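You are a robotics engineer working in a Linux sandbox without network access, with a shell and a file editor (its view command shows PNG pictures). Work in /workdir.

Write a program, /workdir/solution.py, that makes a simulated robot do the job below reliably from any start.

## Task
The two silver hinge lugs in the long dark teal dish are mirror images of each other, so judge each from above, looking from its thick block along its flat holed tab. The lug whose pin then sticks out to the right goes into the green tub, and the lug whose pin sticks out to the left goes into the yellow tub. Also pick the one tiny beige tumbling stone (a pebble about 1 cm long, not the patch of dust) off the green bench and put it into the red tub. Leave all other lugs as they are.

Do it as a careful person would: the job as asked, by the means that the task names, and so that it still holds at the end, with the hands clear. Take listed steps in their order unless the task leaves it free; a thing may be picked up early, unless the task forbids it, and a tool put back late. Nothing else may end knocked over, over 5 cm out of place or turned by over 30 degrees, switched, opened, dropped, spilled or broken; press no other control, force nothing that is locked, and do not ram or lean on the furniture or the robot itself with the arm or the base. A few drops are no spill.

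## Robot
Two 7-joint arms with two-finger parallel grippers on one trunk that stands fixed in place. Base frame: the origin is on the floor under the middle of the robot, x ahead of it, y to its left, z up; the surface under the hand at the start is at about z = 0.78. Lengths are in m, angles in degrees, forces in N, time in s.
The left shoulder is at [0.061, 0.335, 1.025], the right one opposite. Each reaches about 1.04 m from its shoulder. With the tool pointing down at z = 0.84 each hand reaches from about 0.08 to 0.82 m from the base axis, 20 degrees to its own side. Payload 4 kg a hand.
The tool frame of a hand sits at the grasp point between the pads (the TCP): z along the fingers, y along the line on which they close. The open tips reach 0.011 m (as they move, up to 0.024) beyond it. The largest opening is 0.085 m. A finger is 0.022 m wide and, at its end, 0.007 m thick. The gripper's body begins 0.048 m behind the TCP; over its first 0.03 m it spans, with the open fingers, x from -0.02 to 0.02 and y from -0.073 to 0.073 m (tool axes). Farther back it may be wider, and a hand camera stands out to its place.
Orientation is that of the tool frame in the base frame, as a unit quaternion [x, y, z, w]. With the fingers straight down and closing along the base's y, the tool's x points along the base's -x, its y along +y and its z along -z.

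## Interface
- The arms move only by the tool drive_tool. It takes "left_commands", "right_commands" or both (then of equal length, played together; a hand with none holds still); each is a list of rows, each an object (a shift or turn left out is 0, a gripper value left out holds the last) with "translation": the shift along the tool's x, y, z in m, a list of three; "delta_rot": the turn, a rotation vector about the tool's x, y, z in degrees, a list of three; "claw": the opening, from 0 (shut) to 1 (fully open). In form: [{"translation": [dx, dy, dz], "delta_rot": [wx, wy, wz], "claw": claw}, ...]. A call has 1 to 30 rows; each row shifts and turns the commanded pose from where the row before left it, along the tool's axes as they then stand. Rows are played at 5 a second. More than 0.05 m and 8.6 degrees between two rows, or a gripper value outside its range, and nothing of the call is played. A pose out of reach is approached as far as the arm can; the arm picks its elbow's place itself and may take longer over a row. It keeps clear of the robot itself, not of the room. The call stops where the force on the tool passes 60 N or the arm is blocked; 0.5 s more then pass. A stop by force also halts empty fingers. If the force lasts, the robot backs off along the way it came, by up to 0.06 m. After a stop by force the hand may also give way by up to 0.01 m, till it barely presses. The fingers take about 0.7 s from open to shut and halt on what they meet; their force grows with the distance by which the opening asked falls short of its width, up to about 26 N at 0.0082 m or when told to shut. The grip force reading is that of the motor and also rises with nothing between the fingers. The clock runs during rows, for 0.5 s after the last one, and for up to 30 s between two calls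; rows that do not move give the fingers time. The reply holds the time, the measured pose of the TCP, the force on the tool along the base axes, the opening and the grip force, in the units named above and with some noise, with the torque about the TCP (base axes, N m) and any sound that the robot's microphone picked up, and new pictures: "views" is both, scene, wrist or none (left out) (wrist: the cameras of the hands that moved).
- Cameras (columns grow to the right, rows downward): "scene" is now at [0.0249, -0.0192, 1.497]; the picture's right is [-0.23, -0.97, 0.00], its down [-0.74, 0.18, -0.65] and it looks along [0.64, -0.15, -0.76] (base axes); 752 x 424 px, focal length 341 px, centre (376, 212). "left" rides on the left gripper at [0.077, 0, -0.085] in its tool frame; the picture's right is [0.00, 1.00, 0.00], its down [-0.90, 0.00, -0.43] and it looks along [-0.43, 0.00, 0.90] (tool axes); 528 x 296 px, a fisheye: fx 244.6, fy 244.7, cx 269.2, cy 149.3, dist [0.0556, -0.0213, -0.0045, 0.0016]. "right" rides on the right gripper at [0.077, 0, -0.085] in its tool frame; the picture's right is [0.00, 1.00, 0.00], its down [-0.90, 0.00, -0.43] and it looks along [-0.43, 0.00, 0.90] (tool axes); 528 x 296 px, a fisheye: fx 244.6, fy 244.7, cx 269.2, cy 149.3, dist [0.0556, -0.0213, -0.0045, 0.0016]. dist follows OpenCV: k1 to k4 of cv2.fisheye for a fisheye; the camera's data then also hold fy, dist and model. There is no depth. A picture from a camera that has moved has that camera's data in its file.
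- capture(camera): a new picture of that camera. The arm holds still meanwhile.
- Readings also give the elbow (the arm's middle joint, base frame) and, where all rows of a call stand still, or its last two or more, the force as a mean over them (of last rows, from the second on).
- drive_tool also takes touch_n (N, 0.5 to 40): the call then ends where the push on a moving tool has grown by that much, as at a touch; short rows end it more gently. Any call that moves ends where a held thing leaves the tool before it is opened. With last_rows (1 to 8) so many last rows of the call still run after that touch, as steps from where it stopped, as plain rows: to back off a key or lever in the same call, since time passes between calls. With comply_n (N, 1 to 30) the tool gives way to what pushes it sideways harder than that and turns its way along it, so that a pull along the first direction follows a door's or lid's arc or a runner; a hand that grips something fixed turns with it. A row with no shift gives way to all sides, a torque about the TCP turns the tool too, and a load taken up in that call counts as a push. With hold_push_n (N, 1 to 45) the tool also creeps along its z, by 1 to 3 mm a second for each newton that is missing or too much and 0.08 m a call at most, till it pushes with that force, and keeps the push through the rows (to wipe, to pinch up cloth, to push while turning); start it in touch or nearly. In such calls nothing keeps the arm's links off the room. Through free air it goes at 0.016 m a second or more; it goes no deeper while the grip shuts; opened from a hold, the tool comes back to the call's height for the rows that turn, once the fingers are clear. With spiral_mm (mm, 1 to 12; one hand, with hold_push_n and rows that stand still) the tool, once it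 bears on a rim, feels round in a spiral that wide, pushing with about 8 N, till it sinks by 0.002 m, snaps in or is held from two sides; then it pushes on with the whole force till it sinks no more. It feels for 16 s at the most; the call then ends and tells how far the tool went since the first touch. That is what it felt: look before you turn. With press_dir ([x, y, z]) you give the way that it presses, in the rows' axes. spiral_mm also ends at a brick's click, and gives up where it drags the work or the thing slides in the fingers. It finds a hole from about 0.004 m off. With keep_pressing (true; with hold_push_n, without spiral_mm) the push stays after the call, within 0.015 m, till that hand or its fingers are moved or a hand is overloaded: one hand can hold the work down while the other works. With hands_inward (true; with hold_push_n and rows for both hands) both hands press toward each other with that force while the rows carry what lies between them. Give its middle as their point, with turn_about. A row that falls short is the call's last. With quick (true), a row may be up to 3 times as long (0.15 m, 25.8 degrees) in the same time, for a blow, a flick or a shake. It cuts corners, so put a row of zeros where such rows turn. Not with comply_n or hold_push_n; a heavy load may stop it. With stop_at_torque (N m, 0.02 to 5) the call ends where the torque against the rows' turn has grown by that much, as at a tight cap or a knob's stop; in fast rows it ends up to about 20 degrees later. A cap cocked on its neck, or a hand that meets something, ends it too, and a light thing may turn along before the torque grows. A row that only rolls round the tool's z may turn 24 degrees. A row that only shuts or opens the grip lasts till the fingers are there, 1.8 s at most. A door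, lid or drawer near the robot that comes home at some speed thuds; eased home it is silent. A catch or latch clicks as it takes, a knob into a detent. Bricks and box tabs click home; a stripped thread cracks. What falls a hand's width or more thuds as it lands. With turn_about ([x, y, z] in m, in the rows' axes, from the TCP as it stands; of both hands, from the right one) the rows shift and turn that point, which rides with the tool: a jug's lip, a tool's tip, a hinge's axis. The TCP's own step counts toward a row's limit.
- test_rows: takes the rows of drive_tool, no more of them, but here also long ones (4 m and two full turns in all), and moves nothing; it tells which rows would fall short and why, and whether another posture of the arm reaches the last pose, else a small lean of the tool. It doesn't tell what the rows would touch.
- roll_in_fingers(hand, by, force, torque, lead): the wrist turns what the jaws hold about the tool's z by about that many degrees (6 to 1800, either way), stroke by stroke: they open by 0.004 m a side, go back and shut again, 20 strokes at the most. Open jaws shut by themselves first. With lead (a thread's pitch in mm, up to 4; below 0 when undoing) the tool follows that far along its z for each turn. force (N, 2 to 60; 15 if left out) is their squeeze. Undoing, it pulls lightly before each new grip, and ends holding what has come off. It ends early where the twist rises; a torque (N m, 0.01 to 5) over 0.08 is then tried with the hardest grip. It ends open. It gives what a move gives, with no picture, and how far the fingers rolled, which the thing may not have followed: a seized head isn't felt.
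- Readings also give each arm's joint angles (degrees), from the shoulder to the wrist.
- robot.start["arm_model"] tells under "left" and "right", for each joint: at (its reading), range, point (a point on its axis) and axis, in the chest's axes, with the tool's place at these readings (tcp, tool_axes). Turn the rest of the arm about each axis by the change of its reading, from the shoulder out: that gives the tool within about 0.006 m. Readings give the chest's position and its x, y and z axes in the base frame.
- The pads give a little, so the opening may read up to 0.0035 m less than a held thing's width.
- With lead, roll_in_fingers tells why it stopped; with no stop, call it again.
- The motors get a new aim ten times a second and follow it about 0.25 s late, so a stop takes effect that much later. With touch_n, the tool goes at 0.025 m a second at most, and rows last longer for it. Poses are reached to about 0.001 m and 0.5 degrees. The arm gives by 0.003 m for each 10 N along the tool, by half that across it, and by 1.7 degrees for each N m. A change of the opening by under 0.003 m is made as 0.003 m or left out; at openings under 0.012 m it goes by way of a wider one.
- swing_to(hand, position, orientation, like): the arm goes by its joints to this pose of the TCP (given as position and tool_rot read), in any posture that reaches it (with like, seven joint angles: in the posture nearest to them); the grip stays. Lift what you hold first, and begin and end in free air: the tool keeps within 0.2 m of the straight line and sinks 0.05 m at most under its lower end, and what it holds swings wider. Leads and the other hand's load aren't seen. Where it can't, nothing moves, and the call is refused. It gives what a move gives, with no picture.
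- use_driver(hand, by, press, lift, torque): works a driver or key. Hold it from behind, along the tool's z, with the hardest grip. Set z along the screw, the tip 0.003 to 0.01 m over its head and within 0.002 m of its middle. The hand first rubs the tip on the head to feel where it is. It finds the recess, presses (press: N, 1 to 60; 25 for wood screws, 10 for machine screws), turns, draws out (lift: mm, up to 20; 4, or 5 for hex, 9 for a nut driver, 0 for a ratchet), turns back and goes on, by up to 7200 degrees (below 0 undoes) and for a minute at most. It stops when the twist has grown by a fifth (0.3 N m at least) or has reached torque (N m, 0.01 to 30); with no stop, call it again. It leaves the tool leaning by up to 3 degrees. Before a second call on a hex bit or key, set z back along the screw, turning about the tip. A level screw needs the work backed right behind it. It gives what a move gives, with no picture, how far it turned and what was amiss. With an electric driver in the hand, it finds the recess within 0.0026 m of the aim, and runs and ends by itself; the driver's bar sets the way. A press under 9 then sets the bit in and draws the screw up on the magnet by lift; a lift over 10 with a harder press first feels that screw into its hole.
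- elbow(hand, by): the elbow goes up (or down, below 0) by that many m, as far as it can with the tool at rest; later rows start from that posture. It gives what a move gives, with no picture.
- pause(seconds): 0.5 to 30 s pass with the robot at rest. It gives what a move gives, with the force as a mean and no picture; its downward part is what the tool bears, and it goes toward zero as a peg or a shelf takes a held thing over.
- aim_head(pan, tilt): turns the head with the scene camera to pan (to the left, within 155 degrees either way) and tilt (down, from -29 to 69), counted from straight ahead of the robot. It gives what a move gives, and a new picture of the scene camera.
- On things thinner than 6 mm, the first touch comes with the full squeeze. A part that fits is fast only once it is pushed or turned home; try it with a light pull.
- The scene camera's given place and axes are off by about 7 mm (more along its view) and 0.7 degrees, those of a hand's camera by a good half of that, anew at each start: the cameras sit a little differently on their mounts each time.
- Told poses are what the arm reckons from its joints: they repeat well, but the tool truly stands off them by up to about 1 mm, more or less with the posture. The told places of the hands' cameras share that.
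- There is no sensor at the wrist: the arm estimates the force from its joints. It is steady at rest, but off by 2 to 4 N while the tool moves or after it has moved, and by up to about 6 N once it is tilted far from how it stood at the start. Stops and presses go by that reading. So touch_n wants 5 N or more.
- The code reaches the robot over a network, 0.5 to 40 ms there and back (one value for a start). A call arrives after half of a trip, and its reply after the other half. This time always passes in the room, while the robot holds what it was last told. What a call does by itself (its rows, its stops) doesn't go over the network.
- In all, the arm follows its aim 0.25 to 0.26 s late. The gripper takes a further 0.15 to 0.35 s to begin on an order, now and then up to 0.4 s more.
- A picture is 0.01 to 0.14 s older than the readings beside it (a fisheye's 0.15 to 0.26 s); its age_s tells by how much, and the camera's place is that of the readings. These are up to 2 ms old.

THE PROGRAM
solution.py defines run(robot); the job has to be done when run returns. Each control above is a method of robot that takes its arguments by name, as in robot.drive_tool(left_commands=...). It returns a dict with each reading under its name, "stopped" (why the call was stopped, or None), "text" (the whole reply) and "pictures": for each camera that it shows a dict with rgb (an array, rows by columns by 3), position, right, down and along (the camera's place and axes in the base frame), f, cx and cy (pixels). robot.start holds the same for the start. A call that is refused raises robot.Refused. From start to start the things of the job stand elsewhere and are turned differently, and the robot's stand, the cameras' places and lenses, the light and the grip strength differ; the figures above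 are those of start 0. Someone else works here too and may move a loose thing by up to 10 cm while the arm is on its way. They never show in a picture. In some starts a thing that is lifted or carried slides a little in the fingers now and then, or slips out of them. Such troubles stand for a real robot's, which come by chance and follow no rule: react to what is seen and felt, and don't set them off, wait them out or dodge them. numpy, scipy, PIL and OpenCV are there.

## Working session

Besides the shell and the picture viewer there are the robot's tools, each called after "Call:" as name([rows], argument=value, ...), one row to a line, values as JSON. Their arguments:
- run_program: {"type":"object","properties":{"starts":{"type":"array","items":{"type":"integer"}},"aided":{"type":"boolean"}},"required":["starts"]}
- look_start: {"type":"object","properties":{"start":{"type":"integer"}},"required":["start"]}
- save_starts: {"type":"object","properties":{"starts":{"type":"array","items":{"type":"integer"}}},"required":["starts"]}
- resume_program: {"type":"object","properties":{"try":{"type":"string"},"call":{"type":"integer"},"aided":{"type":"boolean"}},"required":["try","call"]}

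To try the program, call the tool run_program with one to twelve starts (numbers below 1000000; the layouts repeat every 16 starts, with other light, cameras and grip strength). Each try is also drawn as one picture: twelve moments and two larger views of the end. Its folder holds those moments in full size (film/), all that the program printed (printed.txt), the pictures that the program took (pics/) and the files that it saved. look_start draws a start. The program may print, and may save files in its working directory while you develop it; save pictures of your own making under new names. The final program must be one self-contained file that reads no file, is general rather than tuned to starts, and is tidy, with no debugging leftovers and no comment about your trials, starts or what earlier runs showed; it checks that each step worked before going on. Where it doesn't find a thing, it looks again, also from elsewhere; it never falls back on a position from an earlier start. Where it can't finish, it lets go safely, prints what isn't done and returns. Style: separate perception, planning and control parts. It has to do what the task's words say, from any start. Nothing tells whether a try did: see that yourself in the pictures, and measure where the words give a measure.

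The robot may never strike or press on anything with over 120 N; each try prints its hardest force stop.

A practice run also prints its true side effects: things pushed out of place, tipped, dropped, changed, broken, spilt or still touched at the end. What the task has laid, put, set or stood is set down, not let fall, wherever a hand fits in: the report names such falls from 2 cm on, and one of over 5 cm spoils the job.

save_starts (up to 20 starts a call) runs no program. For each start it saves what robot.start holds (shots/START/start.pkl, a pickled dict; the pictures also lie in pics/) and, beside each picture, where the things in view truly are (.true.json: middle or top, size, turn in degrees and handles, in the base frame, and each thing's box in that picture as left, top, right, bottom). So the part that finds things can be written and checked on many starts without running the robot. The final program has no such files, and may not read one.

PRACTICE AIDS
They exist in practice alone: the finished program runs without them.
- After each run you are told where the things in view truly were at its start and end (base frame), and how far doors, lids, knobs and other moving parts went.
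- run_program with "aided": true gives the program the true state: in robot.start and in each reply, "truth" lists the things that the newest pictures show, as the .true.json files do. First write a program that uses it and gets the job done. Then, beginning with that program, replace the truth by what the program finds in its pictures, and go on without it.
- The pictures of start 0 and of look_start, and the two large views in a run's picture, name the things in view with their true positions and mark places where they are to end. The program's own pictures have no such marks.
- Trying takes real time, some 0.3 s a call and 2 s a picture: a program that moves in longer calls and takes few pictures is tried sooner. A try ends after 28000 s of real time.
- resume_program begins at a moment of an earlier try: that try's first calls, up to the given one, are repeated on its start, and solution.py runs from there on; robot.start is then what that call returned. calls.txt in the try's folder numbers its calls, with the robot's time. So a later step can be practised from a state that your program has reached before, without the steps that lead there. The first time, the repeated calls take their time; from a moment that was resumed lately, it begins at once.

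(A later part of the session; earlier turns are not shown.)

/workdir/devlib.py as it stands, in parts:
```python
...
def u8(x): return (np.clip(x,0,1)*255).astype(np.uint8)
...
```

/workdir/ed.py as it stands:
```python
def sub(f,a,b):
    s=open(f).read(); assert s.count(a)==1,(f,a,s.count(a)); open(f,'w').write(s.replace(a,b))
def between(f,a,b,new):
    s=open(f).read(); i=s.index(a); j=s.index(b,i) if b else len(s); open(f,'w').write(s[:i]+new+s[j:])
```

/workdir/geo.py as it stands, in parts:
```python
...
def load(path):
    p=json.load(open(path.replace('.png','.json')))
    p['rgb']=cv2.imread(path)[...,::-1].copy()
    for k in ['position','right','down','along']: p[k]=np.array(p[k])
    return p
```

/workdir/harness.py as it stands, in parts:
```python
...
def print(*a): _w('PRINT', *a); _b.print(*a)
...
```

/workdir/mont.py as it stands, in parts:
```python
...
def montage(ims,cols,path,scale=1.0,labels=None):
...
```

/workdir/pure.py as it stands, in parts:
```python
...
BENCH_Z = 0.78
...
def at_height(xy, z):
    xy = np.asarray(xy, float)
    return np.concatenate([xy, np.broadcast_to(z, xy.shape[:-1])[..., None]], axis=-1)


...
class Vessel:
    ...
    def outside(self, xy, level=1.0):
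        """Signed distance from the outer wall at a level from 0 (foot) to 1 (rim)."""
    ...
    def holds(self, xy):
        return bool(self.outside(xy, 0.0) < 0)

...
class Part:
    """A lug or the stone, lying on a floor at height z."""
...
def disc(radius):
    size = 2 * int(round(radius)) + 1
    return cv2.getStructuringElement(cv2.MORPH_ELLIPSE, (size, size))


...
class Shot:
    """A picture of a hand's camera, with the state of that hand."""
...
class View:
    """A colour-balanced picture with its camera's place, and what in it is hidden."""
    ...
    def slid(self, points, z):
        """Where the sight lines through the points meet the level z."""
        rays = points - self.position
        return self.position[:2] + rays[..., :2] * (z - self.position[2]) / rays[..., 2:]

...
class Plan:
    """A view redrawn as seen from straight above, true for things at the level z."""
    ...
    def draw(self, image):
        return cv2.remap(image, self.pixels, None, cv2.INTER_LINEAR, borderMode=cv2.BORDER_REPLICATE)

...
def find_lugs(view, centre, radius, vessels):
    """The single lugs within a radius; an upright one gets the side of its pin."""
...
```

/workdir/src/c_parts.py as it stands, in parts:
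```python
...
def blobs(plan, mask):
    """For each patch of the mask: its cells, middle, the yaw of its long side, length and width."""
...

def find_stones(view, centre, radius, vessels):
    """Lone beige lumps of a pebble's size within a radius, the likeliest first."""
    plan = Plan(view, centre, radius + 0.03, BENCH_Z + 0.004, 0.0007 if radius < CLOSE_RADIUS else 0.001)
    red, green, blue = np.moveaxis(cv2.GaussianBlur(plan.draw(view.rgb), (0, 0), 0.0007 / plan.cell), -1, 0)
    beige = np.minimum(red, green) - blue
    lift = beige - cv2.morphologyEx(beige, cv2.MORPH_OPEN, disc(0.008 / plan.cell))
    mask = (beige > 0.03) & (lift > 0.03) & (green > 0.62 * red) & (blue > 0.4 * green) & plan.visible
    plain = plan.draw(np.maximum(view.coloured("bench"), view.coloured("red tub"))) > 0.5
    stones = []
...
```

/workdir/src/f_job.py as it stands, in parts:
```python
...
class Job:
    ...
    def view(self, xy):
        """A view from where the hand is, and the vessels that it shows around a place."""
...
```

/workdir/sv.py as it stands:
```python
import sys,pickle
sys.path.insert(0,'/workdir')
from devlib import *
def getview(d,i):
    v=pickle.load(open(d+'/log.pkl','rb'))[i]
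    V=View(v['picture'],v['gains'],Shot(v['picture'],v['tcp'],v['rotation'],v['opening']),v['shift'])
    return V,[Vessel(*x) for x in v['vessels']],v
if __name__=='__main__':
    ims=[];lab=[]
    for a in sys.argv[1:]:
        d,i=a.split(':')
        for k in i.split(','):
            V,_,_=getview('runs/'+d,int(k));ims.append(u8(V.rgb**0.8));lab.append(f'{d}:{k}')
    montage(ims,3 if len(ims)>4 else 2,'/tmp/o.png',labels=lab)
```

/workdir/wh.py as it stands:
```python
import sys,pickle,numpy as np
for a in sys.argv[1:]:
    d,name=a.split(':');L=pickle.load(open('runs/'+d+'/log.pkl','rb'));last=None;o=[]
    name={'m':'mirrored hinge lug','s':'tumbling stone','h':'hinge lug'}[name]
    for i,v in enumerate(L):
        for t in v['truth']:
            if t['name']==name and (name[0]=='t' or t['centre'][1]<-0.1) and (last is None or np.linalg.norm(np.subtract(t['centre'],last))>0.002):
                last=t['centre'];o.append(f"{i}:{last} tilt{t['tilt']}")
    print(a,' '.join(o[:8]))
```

Call:
resume_program(try="016_start57", call=25, aided=true)

```text
start 57: the program ran to its end; ended at 75 s after 33 calls; force stops 0; side effects: none; picture: runs/022_start57/film.png
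truly, at the start (base frame, m): hinge lug middle [0.555, -0.22, 0.792], turned -90.0 degrees; good tub middle [0.72, -0.08, 0.807], turned -90.0 degrees; mirrored hinge lug middle [0.565, -0.28, 0.792], turned -90.0 degrees; mirror tub middle [0.72, -0.26, 0.807], turned -90.0 degrees; scrap tub middle [0.525, 0.22, 0.807], turned -90.0 degrees; dark teal weighing dish middle [0.56, -0.24, 0.802], turned -90.0 degrees; hinge lug middle [0.64, 0.087, 0.808], turned 80.0 degrees; hinge lug middle [0.625, 0.148, 0.798], turned -35.0 degrees; hinge lug middle [0.629, 0.13, 0.793], turned -19.0 degrees; hinge lug middle [0.639, 0.118, 0.8], turned 131.0 degrees; hinge lug middle [0.626, 0.16, 0.788], turned -56.0 degrees; hinge lug middle [0.638, 0.061, 0.808], turned 158.0 degrees; hinge lug middle [0.657, 0.132, 0.808], turned 140.0 degrees; hinge lug middle [0.636, 0.118, 0.79], turned -140.0 degrees; hinge lug middle [0.662, 0.095, 0.803], turned 97.0 degrees; hinge lug middle [0.63, 0.076, 0.781], turned 114.0 degrees
truly, at the end (base frame, m): hinge lug middle [0.726, -0.08, 0.792], turned -9.0 degrees; good tub middle [0.72, -0.08, 0.807], turned -90.0 degrees; mirrored hinge lug middle [0.565, -0.28, 0.792], turned -90.0 degrees; mirror tub middle [0.72, -0.26, 0.807], turned -90.0 degrees; scrap tub middle [0.525, 0.22, 0.807], turned -90.0 degrees; hinge lug middle [0.553, 0.441, 0.799], turned -160.0 degrees; hinge lug middle [0.53, 0.438, 0.788], turned 67.0 degrees; hinge lug middle [0.534, 0.447, 0.792], turned -84.0 degrees; hinge lug middle [0.538, 0.433, 0.794], turned 135.0 degrees; hinge lug middle [0.567, 0.457, 0.807], turned 88.0 degrees; hinge lug middle [0.541, 0.471, 0.794], turned 119.0 degrees; hinge lug middle [0.577, 0.448, 0.793], turned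 38.0 degrees; hinge lug middle [0.565, 0.428, 0.79], turned -74.0 degrees; hinge lug middle [0.524, 0.518, 0.788], turned -108.0 degrees; hinge lug middle [0.587, 0.508, 0.797], turned -36.0 degrees; hinge lug middle [0.549, 0.527, 0.79], turned 64.0 degrees
Done: right lug into the green tub
```

```bash
cd /workdir && cp solution.py /tmp/res_solution.py && printf 'def run(robot):\n    robot.pause(seconds=1)\n' > solution.py; python wh.py 015_start41:h 015_start41:m 015_start41:s 015_start42:h 015_start42:m 015_start47:h 015_start47:s 015_start46:h | cut -c1-330
```

```text
015_start41:h 0:[0.555, -0.22, 0.792] tilt0 4:[0.554, -0.146, 0.794] tilt90
015_start41:m 0:[0.565, -0.28, 0.792] tilt0 22:[0.563, -0.277, 0.792] tilt0 24:[0.72, -0.268, 0.862] tilt1 25:[0.717, -0.268, 0.792] tilt0
015_start41:s 0:[0.661, 0.472, 0.783] tilt0 30:[0.659, 0.473, 0.783] tilt61 31:[0.524, 0.22, 0.863] tilt57 32:[0.522, 0.219, 0.787] tilt61
015_start42:h 0:[0.605, -0.27, 0.792] tilt0 4:[0.688, -0.204, 0.788] tilt0 6:[0.772, -0.137, 0.866] tilt5 7:[0.769, -0.139, 0.792] tilt0
015_start42:m 0:[0.615, -0.33, 0.792] tilt0 12:[0.614, -0.352, 0.792] tilt0 14:[0.62, -0.344, 0.792] tilt0 16:[0.623, -0.341, 0.792] tilt0 18:[0.626, -0.331, 0.792] tilt0 20:[0.77, -0.369, 0.869] tilt13 21:[0.779, -0.374, 0.792] tilt0 23:[0.771, -0.37, 0.868] tilt2
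015_start47:h 0:[0.605, -0.27, 0.792] tilt0 4:[0.667, -0.218, 0.788] tilt0 6:[0.756, -0.138, 0.859] tilt14 7:[0.757, -0.139, 0.792] tilt0
015_start47:s 0:[0.696, 0.313, 0.783] tilt0 20:[0.664, 0.282, 0.783] tilt117 21:[0.579, 0.173, 0.864] tilt117 22:[0.571, 0.169, 0.787] tilt117
015_start46:h 0:[0.605, -0.27, 0.792] tilt0 4:[0.682, -0.22, 0.788] tilt0 6:[0.769, -0.141, 0.865] tilt5 7:[0.766, -0.14, 0.792] tilt0
```

Call:
resume_program(try="016_start57", call=25, aided=true)

```text
start 57: the program ran to its end; ended at 33 s after 1 calls; force stops 0; side effects: lug tip was dropped, not set down; hinge lug was let fall 7 cm into its place; picture: runs/023_start57/film.png
truly, at the start (base frame, m): hinge lug middle [0.555, -0.22, 0.792], turned -90.0 degrees; good tub middle [0.72, -0.08, 0.807], turned -90.0 degrees; mirrored hinge lug middle [0.565, -0.28, 0.792], turned -90.0 degrees; mirror tub middle [0.72, -0.26, 0.807], turned -90.0 degrees; scrap tub middle [0.525, 0.22, 0.807], turned -90.0 degrees; dark teal weighing dish middle [0.56, -0.24, 0.802], turned -90.0 degrees; hinge lug middle [0.64, 0.087, 0.808], turned 80.0 degrees; hinge lug middle [0.625, 0.148, 0.798], turned -35.0 degrees; hinge lug middle [0.629, 0.13, 0.793], turned -19.0 degrees; hinge lug middle [0.639, 0.118, 0.8], turned 131.0 degrees; hinge lug middle [0.626, 0.16, 0.788], turned -56.0 degrees; hinge lug middle [0.638, 0.061, 0.808], turned 158.0 degrees; hinge lug middle [0.657, 0.132, 0.808], turned 140.0 degrees; hinge lug middle [0.636, 0.118, 0.79], turned -140.0 degrees; hinge lug middle [0.662, 0.095, 0.803], turned 97.0 degrees; hinge lug middle [0.63, 0.076, 0.781], turned 114.0 degrees
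truly, at the end (base frame, m): hinge lug middle [0.742, -0.104, 0.792], turned -36.0 degrees; good tub middle [0.72, -0.08, 0.807], turned -90.0 degrees; mirrored hinge lug middle [0.565, -0.28, 0.792], turned -90.0 degrees; mirror tub middle [0.72, -0.26, 0.807], turned -90.0 degrees; scrap tub middle [0.525, 0.22, 0.807], turned -90.0 degrees; hinge lug middle [0.682, 0.035, 0.796], turned 138.0 degrees; hinge lug middle [0.682, 0.037, 0.806], turned -125.0 degrees; hinge lug middle [0.731, 0.039, 0.783], turned 46.0 degrees; hinge lug middle [0.722, 0.035, 0.786], turned -73.0 degrees; hinge lug middle [0.696, 0.042, 0.795], turned 113.0 degrees; hinge lug middle [0.743, 0.033, 0.788], turned -173.0 degrees; hinge lug middle [0.662, 0.063, 0.814], turned 107.0 degrees; hinge lug middle [0.682, 0.044, 0.785], turned -127.0 degrees; hinge lug middle [0.669, 0.051, 0.793], turned -81.0 degrees; hinge lug middle [0.638, 0.061, 0.808], turned 158.0 degrees; hinge lug middle [0.647, 0.053, 0.781], turned -154.0 degrees
```

```bash
cd /workdir && cat > /tmp/a.py <<'E'
import sys
sys.path.insert(0,'/workdir')
from sv import *
ims=[];lab=[];cases=[]
for d,lo,hi,name,tub in (('015_start32',12,50,'mirrored hinge lug','yellow tub'),('015_start35',49,90,'mirrored hinge lug','yellow tub'),('016_start58',10,50,'mirrored hinge lug','yellow tub'),('016_start62',10,17,'mirrored hinge lug','yellow tub'),('020_start70',9,16,'mirrored hinge lug','yellow tub'),('021_start211',10,16,'mirrored hinge lug','yellow tub')):
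    L=pickle.load(open('runs/'+d+'/log.pkl','rb'));n=0;seen=[]
    for i in range(lo,min(hi,len(L))):
        t=[t for t in L[i]['truth'] if t['name']==name]
        if not t or t[0]['centre'][2]>0.81: continue
        c=np.array(t[0]['centre'][:2])
        V,ves,v=getview('runs/'+d,i);T=[x for x in ves if x.name==tub][0]
        if not T.holds(c) or np.linalg.norm(V.position[:2]-c)>0.13 or any(np.linalg.norm(V.position-s)<0.04 for s in seen): continue
        if T.outside(V.slid(at_height(c,0.79),T.rim_z))>-0.008: continue
        seen.append(V.position);cases.append((d,i,c,tub))
        P=Plan(V,T.xy,0.085,BENCH_Z+0.008,0.00085)
        ims.append(u8(P.draw(V.rgb)));lab.append(f'{d[-3:]}:{i} z{v["tcp"][2]:.2f} {len(find_lugs(V,c,0.02,ves))}');n+=1
        if n>=4:break
pickle.dump(cases,open('/tmp/cases.pkl','wb'))
montage(ims,6,'/tmp/o.png',labels=lab)
E
python /tmp/a.py
```

```text
(no output)
```

View /tmp/o.png

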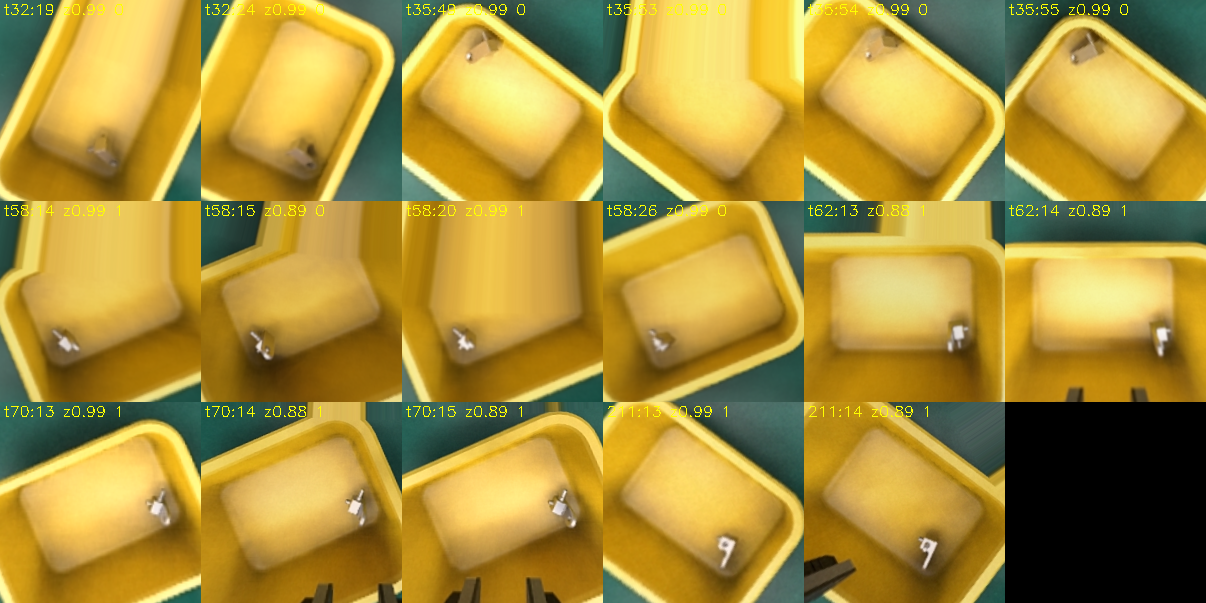

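```bash
cd /workdir && cp /tmp/f_job.bak src/f_job.py && python - <<'E'
from ed import *
sub('src/c_parts.py','def find_stones','''def find_dull_patches(view, tub):
    """Lugs that lie so as to mirror their tub: they still show as dull patches on its floor."""
    plan = Plan(view, tub.xy, 0.1, tub.floor_z + 0.005, 0.001)
    chroma = cv2.GaussianBlur(np.ptp(plan.draw(view.rgb), axis=2), (0, 0), 0.0015 / plan.cell)
    dullness = 1 - chroma / (cv2.morphologyEx(chroma, cv2.MORPH_CLOSE, disc(0.018 / plan.cell)) + 0.01)
    at_rim = view.slid(at_height(plan.xy, plan.z), tub.rim_z)
    floor = (tub.outside(plan.xy, 0.0) < 0.002) & (tub.outside(at_rim) < -0.014)
    floor &= ndimage.binary_erosion(plan.visible, iterations=4)
    return [Part("lug", xy, tub.floor_z, yaw, length, width)
            for cells, xy, yaw, length, width in blobs(plan, floor & (dullness > 0.25))
            if cells.sum() * plan.cell ** 2 > 100e-6 and length < 0.045 and width > 0.010]


def find_stones''')
E
cat > /tmp/d.py <<'E'
import sys,glob
sys.path.insert(0,'/workdir')
from sv import *
from multiprocessing import Pool
def job(d):
    out=[];L=pickle.load(open(d+'/log.pkl','rb'));done=set();last={}
    for i,v in enumerate(L):
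        for t in v['truth']:
            if t['name']=='mirrored hinge lug' or (t['name']=='hinge lug' and t['centre'][1]<[x for x in v['vessels'] if x[0]=='red tub'][0][1][1]-0.23): last[t['name']]=np.array(t['centre'])
        if v['hand']!='right' or v['opening']<0.018: continue
        key=(tuple(v['tcp'].round(2)),len(v['truth']))
        if key in done: continue
        done.add(key)
        V=View(v['picture'],v['gains'],Shot(v['picture'],v['tcp'],v['rotation'],v['opening']),v['shift'])
        for T in [Vessel(*x) for x in v['vessels'] if x[0] in('green tub','yellow tub')]:
            if np.linalg.norm(T.xy-v['xy'])>0.2: continue
            inside=[c for c in last.values() if T.holds(c[:2]) and c[2]<0.81]
            F=find_dull_patches(V,T)
            good=[f for f in F if any(np.linalg.norm(f.xy-c[:2])<0.016 for c in inside)]
            out.append((d[5:],i,T.name,len(inside),[(f.xy.round(3),round(f.length*1e3),round(f.width*1e3)) for f in F if f not in good],[round(np.linalg.norm(f.xy-inside[0][:2])*1e3) for f in good],T.doubt))
    return out
ds=[d[9:] for d in sorted(glob.glob('/workdir/runs/01[56]*')+glob.glob('/workdir/runs/02[01]*'))]
with Pool(2) as p: R=sum(p.map(job,ds),[])
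pickle.dump(R,open('/tmp/R.pkl','wb'))
print('views',len(R),'false',sum(bool(r[4]) for r in R),'with lug',sum(r[3]>0 for r in R),'found',sum(bool(r[5]) for r in R),'err',np.percentile(sum([r[5] for r in R],[]),[50,90,100]))
for r in [r for r in R if r[4]][:15]: print(r)
for d,i,c,tub in pickle.load(open('/tmp/cases.pkl','rb')):
    V,ves,v=getview('runs/'+d,i);T=[x for x in ves if x.name==tub][0]
    print(d[-3:],i,[(round(np.linalg.norm(f.xy-c)*1e3),round(f.length*1e3),round(f.width*1e3)) for f in find_dull_patches(V,T)],end='; ')
E
time python /tmp/d.py
```

```text
views 709 false 356 with lug 236 found 177 err [ 4.  9. 15.]
('015_start32', 0, 'green tub', 0, [(array([ 0.742, -0.227]), 34, 19), (array([ 0.803, -0.139]), 39, 30)], [], np.float64(0.007701443841284232))
('015_start32', 0, 'yellow tub', 0, [(array([ 0.802, -0.426]), 17, 16)], [], np.float64(0.009872197505626588))
('015_start32', 7, 'green tub', 1, [(array([ 0.744, -0.232]), 20, 16), (array([ 0.796, -0.135]), 34, 29), (array([ 0.802, -0.229]), 26, 13)], [2], np.float64(0.005979094053757104))
('015_start32', 7, 'yellow tub', 0, [(array([ 0.799, -0.425]), 20, 16)], [], np.float64(0.009872197505626588))
('015_start32', 8, 'green tub', 1, [(array([ 0.801, -0.142]), 43, 20), (array([ 0.804, -0.217]), 17, 12)], [4], np.float64(0.005979094053757104))
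('015_start32', 8, 'yellow tub', 0, [(array([ 0.802, -0.425]), 21, 13), (array([ 0.825, -0.369]), 22, 14)], [], np.float64(0.004885534387764683))
('015_start32', 12, 'yellow tub', 1, [(array([ 0.799, -0.427]), 18, 12)], [0], np.float64(0.005348225505091314))
('015_start32', 13, 'green tub', 1, [(array([ 0.799, -0.133]), 19, 17)], [3], np.float64(0.008375160978482796))
('015_start32', 14, 'yellow tub', 1, [(array([ 0.807, -0.418]), 26, 16)], [8], np.float64(0.005626289890209706))
('015_start32', 15, 'green tub', 1, [(array([ 0.745, -0.237]), 30, 15)], [], np.float64(0.018554071492711644))
('015_start32', 15, 'yellow tub', 1, [(array([ 0.806, -0.415]), 32, 10)], [9], np.float64(0.005436758724298427))
('015_start32', 19, 'yellow tub', 1, [(array([ 0.807, -0.418]), 37, 17)], [9], np.float64(0.004239419661692425))
('015_start32', 20, 'green tub', 1, [(array([ 0.748, -0.238]), 22, 15), (array([ 0.794, -0.236]), 43, 21), (array([ 0.802, -0.132]), 26, 22)], [3], np.float64(0.007914381750797159))
('015_start32', 24, 'yellow tub', 1, [(array([ 0.807, -0.418]), 37, 15)], [8], np.float64(0.004085731413545737))
('015_start32', 25, 'green tub', 1, [(array([ 0.748, -0.234]), 20, 14), (array([ 0.798, -0.232]), 41, 26), (array([ 0.794, -0.132]), 35, 30)], [2], np.float64(0.005982697432360448))
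t32 19 [(49, 37, 17), (9, 40, 31)]; t32 24 [(50, 37, 15), (8, 36, 27)]; t35 49 [(7, 22, 15), (65, 16, 12), (113, 23, 19)]; t35 53 [(111, 27, 23)]; t35 54 [(7, 28, 15), (109, 35, 18)]; t35 55 [(3, 30, 22), (109, 20, 13)]; t58 14 [(95, 27, 19), (9, 41, 29)]; t58 15 [(11, 43, 32)]; t58 20 [(8, 38, 26)]; t58 26 [(98, 28, 11), (10, 38, 22)]; t62 13 [(4, 34, 29), (94, 19, 11)]; t62 14 [(55, 27, 11), (1, 34, 32)]; t70 13 [(9, 40, 25), (97, 20, 15)]; t70 14 [(11, 44, 27), (99, 18, 15)]; t70 15 [(10, 40, 24)]; 211 13 [(86, 24, 12), (6, 44, 28)]; 211 14 [(7, 41, 30)]; 
real	0m14.795s
user	0m16.807s
sys	0m0.863s
```

```bash
cd /workdir && ls && cat build.sh && wc -l src/*.py && cat src/a_head.py src/b_view.py
```

```text
__pycache__
build.sh
col.py
devlib.py
ed.py
ev.py
explore1.py
explore2.py
feas.py
feas2.py
geo.py
harness.py
init.py
lg.py
mm.py
mont.py
pics
pure.py
runs
shots
solution.py
src
st.py
start0
sv.py
t1.py
t2.py
t3.py
t_cal.py
wh.py
x_drop.py
x_res.py
#!/bin/bash
cd /workdir
cat src/[a-z]_*.py > pure.py
if [ "$1" = pure ]; then cp pure.py solution.py; else python - "$1" <<'P'
import sys
h=open('harness.py').read()
if sys.argv[1]: h=h.replace('#EXTRA',open(sys.argv[1]).read())
open('solution.py','w').write(open('pure.py').read()+h)
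P
fi
python -m py_compile solution.py && wc -l pure.py
  165 src/a_head.py
  252 src/b_view.py
  204 src/c_parts.py
  279 src/d_plan.py
  166 src/e_control.py
  274 src/f_job.py
 1340 total
"""Sort the two hinge lugs in the dish by the side of their pin, and bin the tumbling stone.

The file has five parts: the shapes of the things, perception (pictures to places),
planning (places to hand poses), control (hand poses to robot calls) and the job itself.
Lengths are in metres and angles in degrees; places are in the base frame.
"""
from contextlib import suppress
from dataclasses import dataclass, field, replace
from functools import cached_property, lru_cache
from itertools import islice, product

import cv2
import numpy as np
from scipy import ndimage, optimize
from scipy.spatial.transform import Rotation

# ======================================================================================
# Shapes
# ======================================================================================

BENCH_Z = 0.78
FULL_OPENING = 0.085
PAD_HALF_WIDTH = 0.011
PAD_THICKNESS = 0.007

# A lug, measured from the middle of its block: "along" runs down the tab, "across" to its left.
BLOCK_HALF, BLOCK_HEIGHT = 0.0055, 0.011
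TAB_END, TAB_HEIGHT, HOLE_AT = 0.0225, 0.003, 0.0172
PIN_END, PIN_HEIGHT = 0.0155, 0.007


def unit(angle):
    """The level direction that lies this far to the left of the base's x."""
    return np.array([np.cos(np.radians(angle)), np.sin(np.radians(angle))])


def turned(xy, angle):
    """Level vectors turned to the left by the angle."""
    return xy[..., :1] * unit(angle) + xy[..., 1:2] * unit(angle + 90)


def at_height(xy, z):
    xy = np.asarray(xy, float)
    return np.concatenate([xy, np.broadcast_to(z, xy.shape[:-1])[..., None]], axis=-1)


def wrapped(angle, period=360):
    return (angle + period / 2) % period - period / 2


@dataclass(frozen=True)
class VesselShape:
    """An open vessel with sloping walls; sections are (length, width, corner radius)."""
    rim: tuple
    floor: tuple
    height: float
    wall: float
    floor_height: float = 0.004


TUB = VesselShape(rim=(0.156, 0.117, 0.026), floor=(0.118, 0.080, 0.008), height=0.055, wall=0.005)
DISH = VesselShape(rim=(0.243, 0.082, 0.039), floor=(0.212, 0.049, 0.023), height=0.045, wall=0.004)
VESSEL_SHAPES = {"dish": DISH, "green tub": TUB, "yellow tub": TUB, "red tub": TUB}


@dataclass(frozen=True, eq=False)
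class Vessel:
    name: str
    xy: np.ndarray
    yaw: float
    fit: float = 1.0            # how well its outline fitted the picture, from 0 to 1
    doubt: float = 0.0          # how far off its place may be

    @property
    def shape(self):
        return VESSEL_SHAPES[self.name]

    @property
    def floor_z(self):
        return BENCH_Z + self.shape.floor_height

    @property
    def rim_z(self):
        return BENCH_Z + self.shape.height

    def outside(self, xy, level=1.0):
        """Signed distance from the outer wall at a level from 0 (foot) to 1 (rim)."""
        shape = self.shape
        foot = np.add(shape.floor, (2 * shape.wall, 2 * shape.wall, shape.wall))
        length, width, corner = (low + level * (high - low) for low, high in zip(foot, shape.rim))
        local = np.abs(turned(np.asarray(xy) - self.xy, -self.yaw))
        along = local[..., 0] - length / 2 + corner
        across = local[..., 1] - width / 2 + corner
        return (np.hypot(np.maximum(along, 0), np.maximum(across, 0))
                + np.minimum(np.maximum(along, across), 0) - corner)

    def holds(self, xy):
        return bool(self.outside(xy, 0.0) < 0)

    def wall_height(self, xy):
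        """The height of the sloping wall over each place; 0 on the floor and beside the vessel."""
        from_foot, from_rim = self.outside(xy, 0.0), self.outside(xy)
        level = np.clip((from_foot + self.shape.wall) / (from_foot - from_rim), 0, 1)
        return np.where(from_rim < 0.003, level * self.shape.height, 0.0)


@dataclass(frozen=True, eq=False)
class Part:
    """A lug or the stone, lying on a floor at height z."""
    kind: str
    xy: np.ndarray
    z: float
    yaw: float                  # of the long side; of an upright lug, from block to tab
    length: float
    width: float
    score: float = 0.0          # how well it fitted an upright lug or a stone, from 0 to 1
    pin: str = None             # "left" or "right" for an upright lug, whose xy is its block

    @property
    def outline(self):
        """Its outermost points, seen from above."""
        if self.pin:
            side = 1 if self.pin == "left" else -1
            points = [*product((-BLOCK_HALF, TAB_END), (-BLOCK_HALF, BLOCK_HALF)), (0.0, side * PIN_END)]
        else:
            points = np.array(list(product((-0.5, 0.5), repeat=2))) * (self.length, self.width)
        return self.xy + turned(np.array(points), self.yaw)

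    @property
    def middle(self):
        return self.outline.mean(axis=0)


def tip_reach(opening):
    """How far the finger tips stand beyond the TCP: they swing on a link as they shut."""
    return np.sqrt(0.0575 ** 2 - (opening / 2 - 0.0057) ** 2) - 0.0332


def gripper_solids(opening):
    """The fingers and their links as stacks of rectangles (x from, x to, y from, y to, z)."""
    inner, tip = opening / 2, tip_reach(opening)
    pad, half = inner + PAD_THICKNESS, PAD_HALF_WIDTH
    finger = [
        [(-half, half, inner, pad, tip), (-half, half, inner, pad, tip - 0.038)],
        [(-0.009, 0.009, pad, pad + 0.007, tip - 0.006), (-0.010, 0.010, pad, pad + 0.008, tip - 0.040)],
        [(-0.014, 0.014, inner, pad + 0.012, tip - 0.040), (-0.018, 0.018, inner, pad + 0.027, tip - 0.046),
         (-0.019, 0.019, 0.0, max(0.066, pad + 0.025), -0.068)],
    ]
    mirrored = [[(x0, x1, -y1, -y0, z) for x0, x1, y0, y1, z in solid] for solid in finger]
    body = [(-0.012, 0.012, -0.025, 0.025, -0.048), (-0.016, 0.016, -0.045, 0.045, -0.084)]
    return finger + mirrored + [body]


def surface_points(solid, spacing):
    """Points over the sides of a stack of rectangles."""
    points = []
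    for low, high in zip(solid, solid[1:]):
        for x0, x1, y0, y1, z in np.linspace(low, high, int(abs(high[4] - low[4]) / spacing) + 2):
            xs = np.linspace(x0, x1, int((x1 - x0) / spacing) + 2)
            ys = np.linspace(y0, y1, int((y1 - y0) / spacing) + 2)
            points += [(x, y, z) for x in xs for y in (y0, y1)]
            points += [(x, y, z) for x in (x0, x1) for y in ys[1:-1]]
    return np.array(points)


# ======================================================================================
# Perception
# ======================================================================================

CLOSE_RADIUS = 0.15             # a search within less than this is a close look, not a survey


def ramp(value, low, high):
    """0 at low, 1 at high and a straight line between them."""
    return np.clip((value - low) / (high - low), 0, 1).astype(np.float32)


def disc(radius):
    size = 2 * int(round(radius)) + 1
    return cv2.getStructuringElement(cv2.MORPH_ELLIPSE, (size, size))


def bilinear(image, pixels):
    """The values of a one-channel image at (column, row) places."""
    return ndimage.map_coordinates(image, [pixels[..., 1], pixels[..., 0]], order=1, mode="nearest")


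def to_pixels(picture, rays):
    """Pixels of directions given in the camera's own axes."""
    x, y, z = np.moveaxis(rays, -1, 0)
    if picture.get("model") == "fisheye":
        radius = np.maximum(np.hypot(x, y), 1e-9)
        angle = np.arctan2(radius, z)
        scale = angle * np.polyval([*picture["dist"][::-1], 1], angle ** 2) / radius
    else:
        scale = 1 / np.maximum(z, 1e-6)
    return np.stack([picture["cx"] + picture["f"] * x * scale,
                     picture["cy"] + picture.get("fy", picture["f"]) * y * scale], axis=-1)


def camera_axes(picture):
    return np.array([picture["right"], picture["down"], picture["along"]], float)


def white_balance(picture):
    """Channel gains that make the pale things in the picture grey, starting from the palest."""
    rgb = cv2.GaussianBlur(np.asarray(picture["rgb"], np.float32), (0, 0), 1.5).reshape(-1, 3)
    rgb = rgb[rgb.max(axis=1) < 245]
    grey = rgb[rgb.min(axis=1) >= np.percentile(rgb.min(axis=1), 96)]
    gains = np.median(grey[:, 1:2] / grey, axis=0)
    for limit in (0.12, 0.08):
        balanced = rgb * gains
        grey = rgb[(balanced.min(axis=1) > 70) & (np.ptp(balanced, axis=1) < limit * balanced.max(axis=1))]
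        if len(grey) > 200:
            gains = np.median(grey[:, 1:2] / grey, axis=0)
    return gains


@dataclass(frozen=True, eq=False)
class Shot:
    """A picture of a hand's camera, with the state of that hand."""
    picture: dict
    tcp: np.ndarray
    rotation: np.ndarray
    opening: float

    @property
    def axes(self):
        """The camera's axes in the tool frame."""
        return camera_axes(self.picture) @ self.rotation

    @property
    def told_mount(self):
        return (np.asarray(self.picture["position"]) - self.tcp) @ self.rotation


def fingertip_outline(opening):
    """Points on the outline of both open pads, each with a step along that outline and one inward."""
    inner, half, tip = opening / 2 - 0.0005, 0.0098, tip_reach(opening)
    x_step, y_step, z_step = 0.001 * np.eye(3)
    outline = [((half, inner + y, tip), y_step, -z_step) for y in np.linspace(0.0015, 0.006, 6)]
    outline += [((half, inner + 0.008, tip - back), z_step, -y_step) for back in np.linspace(0.001, 0.005, 6)]
    outline += [((x, inner, tip), x_step, y_step) for x in np.linspace(-0.006, 0.007, 8)]
    outline += [((-half, inner, tip - back), z_step, y_step) for back in np.linspace(0.008, 0.03, 8)]
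    outline = np.array(outline)
    return np.moveaxis(np.concatenate([outline, outline * (1, -1, 1)]), 1, 0)


def calibrate_mount(shot):
    """How far the camera sits from its told place, by the dark open fingers, and the misfit in pixels."""
    brightness = cv2.GaussianBlur(np.asarray(shot.picture["rgb"], np.float32).mean(axis=2), (0, 0), 0.6)
    edge, along, inward = fingertip_outline(shot.opening)
    told = shot.told_mount

    def pixels(points, shift):
        return to_pixels(shot.picture, (points - told - shift[..., None, :] / 1000) @ shot.axes.T)

    none = np.zeros(3)
    tangent = pixels(edge + along, none) - pixels(edge, none)
    normal = tangent[:, ::-1] * (1, -1) / np.linalg.norm(tangent, axis=1, keepdims=True)
    normal *= np.sign(np.sum(normal * (pixels(edge, none) - pixels(edge + inward, none)), axis=1, keepdims=True))

    shifts = np.array(list(product(range(-12, 13), range(-12, 13), range(-18, 19))), float)
    places = pixels(edge, shifts)
    inside, outside = bilinear(brightness, places - 2 * normal), bilinear(brightness, places + 2 * normal)
    shift = shifts[np.argmax(((outside - inside) / (outside + inside + 10)).mean(axis=1))]

    across = np.linspace(-3, 3, 25)
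    for _ in range(3):
        places = pixels(edge, shift)
        profiles = bilinear(brightness, places[:, None] + across[:, None] * normal[:, None])
        rise = np.maximum(np.gradient(profiles, axis=1), 0) ** 2 + 1e-6
        seen = places + normal * (rise @ across / rise.sum(axis=1))[:, None]
        result = optimize.least_squares(lambda shift: np.sum((pixels(edge, shift) - seen) * normal, axis=1),
                                        shift, loss="soft_l1", f_scale=0.3)
        shift = result.x
    return shift / 1000, float(np.abs(result.fun).mean())


class View:
    """A colour-balanced picture with its camera's place, and what in it is hidden."""

    def __init__(self, picture, gains, shot=None, shift=None):
        self.picture, self.shot, self.shift = picture, shot, shift
        self.rgb = np.asarray(picture["rgb"], np.float32) * gains / np.float32(255)
        self.axes = camera_axes(picture)
        self.position = np.asarray(picture["position"]) + (shot.rotation @ shift if shot else 0)

    def project(self, points):
        return to_pixels(self.picture, (points - self.position) @ self.axes.T)

    def slid(self, points, z):
        """Where the sight lines through the points meet the level z."""
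        rays = points - self.position
        return self.position[:2] + rays[..., :2] * (z - self.position[2]) / rays[..., 2:]

    @cached_property
    def visible(self):
        """1 where the picture shows the room, 0 on the gripper and outside the lens's circle."""
        visible = (cv2.blur(self.rgb.max(axis=2), (5, 5)) > 0.03).astype(np.uint8)
        for solid in gripper_solids(self.shot.opening) if self.shot else ():
            rays = surface_points(solid, 0.02) - self.shot.told_mount - self.shift
            pixels = to_pixels(self.picture, rays @ self.shot.axes.T)
            cv2.fillConvexPoly(visible, cv2.convexHull(np.round(pixels).astype(np.int32)), 0)
        return cv2.erode(visible, disc(3)).astype(np.float32)

    @cached_property
    def hsv(self):
        return cv2.cvtColor(cv2.GaussianBlur(self.rgb, (0, 0), 1.0), cv2.COLOR_RGB2HSV)

    @cached_property
    def bench_hsv(self):
        hue, saturation, _ = np.moveaxis(self.hsv, -1, 0)
        bench = self.hsv[(np.abs(hue - 167) < 14) & (saturation > 0.3) & (self.visible > 0)]
        return np.median(bench, axis=0) if len(bench) > 500 else np.array([168.0, 0.45, 0.5])

    def coloured(self, name):
        """How much each pixel has the colour of the bench or of that vessel, from 0 to 1."""
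        hue, saturation, value = np.moveaxis(self.hsv, -1, 0)
        bench_hue, _, bench_value = self.bench_hsv
        middle, spread, least = {
            "bench": (bench_hue, 14, 0.07), "dish": (bench_hue + 22, 13, 0.14),
            "green tub": (133, 16, 0.16), "yellow tub": (42, 14, 0.25), "red tub": (3, 14, 0.25),
        }[name]
        match = (ramp(np.abs(wrapped(hue - middle)), spread + 3, spread - 3)
                 * ramp(saturation, 0.7 * least, 1.3 * least))
        return match * ramp(value / bench_value, 1.55, 1.3) if name == "dish" else match


class HandCamera:
    """Turns the shots of one hand into views, with its colour cast and mounting error taken out."""

    def __init__(self, shot):
        self.gains = white_balance(shot.picture)
        self.shift, self.misfit = np.zeros(3), np.inf
        self.calibrate(shot)

    @property
    def calibrated(self):
        return self.misfit < 0.8

    def calibrate(self, shot):
        if shot.opening > FULL_OPENING - 0.005:
            shift, misfit = calibrate_mount(shot)
            if misfit < self.misfit:
                self.shift, self.misfit = shift, misfit

    def view(self, shot):
        return View(shot.picture, self.gains, shot, self.shift)


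class Plan:
    """A view redrawn as seen from straight above, true for things at the level z."""

    def __init__(self, view, centre, half_size, z, cell):
        self.view, self.z, self.cell = view, z, cell
        self.corner = np.asarray(centre) - half_size
        counts = np.round(2 * np.broadcast_to(half_size, 2) / cell).astype(int) + 1
        self.xy = self.corner + cell * np.moveaxis(np.indices(counts), 0, -1)
        self.pixels = view.project(at_height(self.xy, z)).astype(np.float32)
        self.visible = cv2.remap(view.visible, self.pixels, None, cv2.INTER_LINEAR) > 0.99

    def draw(self, image):
        return cv2.remap(image, self.pixels, None, cv2.INTER_LINEAR, borderMode=cv2.BORDER_REPLICATE)

    def read(self, grid, xy):
        return bilinear(grid, ((xy - self.corner) / self.cell)[..., ::-1])


def silhouette_distance(view, vessel, xy):
    """Signed distance from the vessel's outline in a plan of that view at the rim's level."""
    points = at_height(xy, vessel.rim_z)
    return np.min([vessel.outside(view.slid(points, BENCH_Z + level * vessel.shape.height), level)
                   for level in (0.1, 0.5, 1.0)], axis=0)


def find_vessel(view, name, centre, half_size):
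    """The vessel whose outline best fits its colour within this part of the bench, or None."""
    vessel = Vessel(name, np.zeros(2), 0.0)
    margin = vessel.shape.rim[0] / 2 + 0.03
    colour = view.coloured(name)

    coarse = Plan(view, centre, np.add(half_size, margin), vessel.rim_z, 0.005)
    evidence = (2 * coarse.draw(colour) - 1) * coarse.visible
    span = int(margin / coarse.cell)
    stencil_xy = coarse.cell * (np.moveaxis(np.indices((2 * span + 1,) * 2), 0, -1) - span)
    matches = []
    for yaw in range(0, 180, 10):
        distance = replace(vessel, yaw=yaw).outside(stencil_xy)
        stencil = (distance < 0).astype(np.float32) - ((distance > 0) & (distance < 0.025))
        match = cv2.matchTemplate(evidence, stencil.astype(np.float32), cv2.TM_CCORR)
        row, column = np.unravel_index(np.argmax(match), match.shape)
        matches.append((match[row, column], yaw, coarse.xy[row + span, column + span]))
    _, yaw, xy = max(matches, key=lambda match: match[0])

    fine = Plan(view, xy, margin, vessel.rim_z, 0.002)
    near = fine.visible & (np.abs(replace(vessel, xy=xy, yaw=yaw).outside(fine.xy) - 0.003) < 0.022)
    places, seen = fine.xy[near], fine.draw(colour)[near]
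    if seen.sum() < 300:
        return None

    def moved(change):
        return replace(vessel, xy=xy + change[:2] / 1000, yaw=yaw + change[2])

    def expected(change):
        return 0.5 - 0.5 * np.tanh(silhouette_distance(view, moved(change), places) / 0.002)

    change = optimize.least_squares(lambda change: expected(change) - seen, np.zeros(3), max_nfev=25).x
    model = expected(change)
    overlap = np.minimum(model, seen).sum() / np.maximum(model, seen).sum()
    in_sight = fine.visible[moved(change).outside(fine.xy) < 0].mean()
    fit = float(overlap * min(1.0, in_sight / 0.6))
    slant = np.linalg.norm(xy - view.position[:2]) / (view.position[2] - BENCH_Z)
    doubt = 0.003 + 0.012 * slant ** 2 + 0.06 * max(0.0, 0.85 - fit) + (0.0 if view.shot else 0.03)
    return replace(moved(change), fit=fit, doubt=doubt) if fit > 0.4 else None
```

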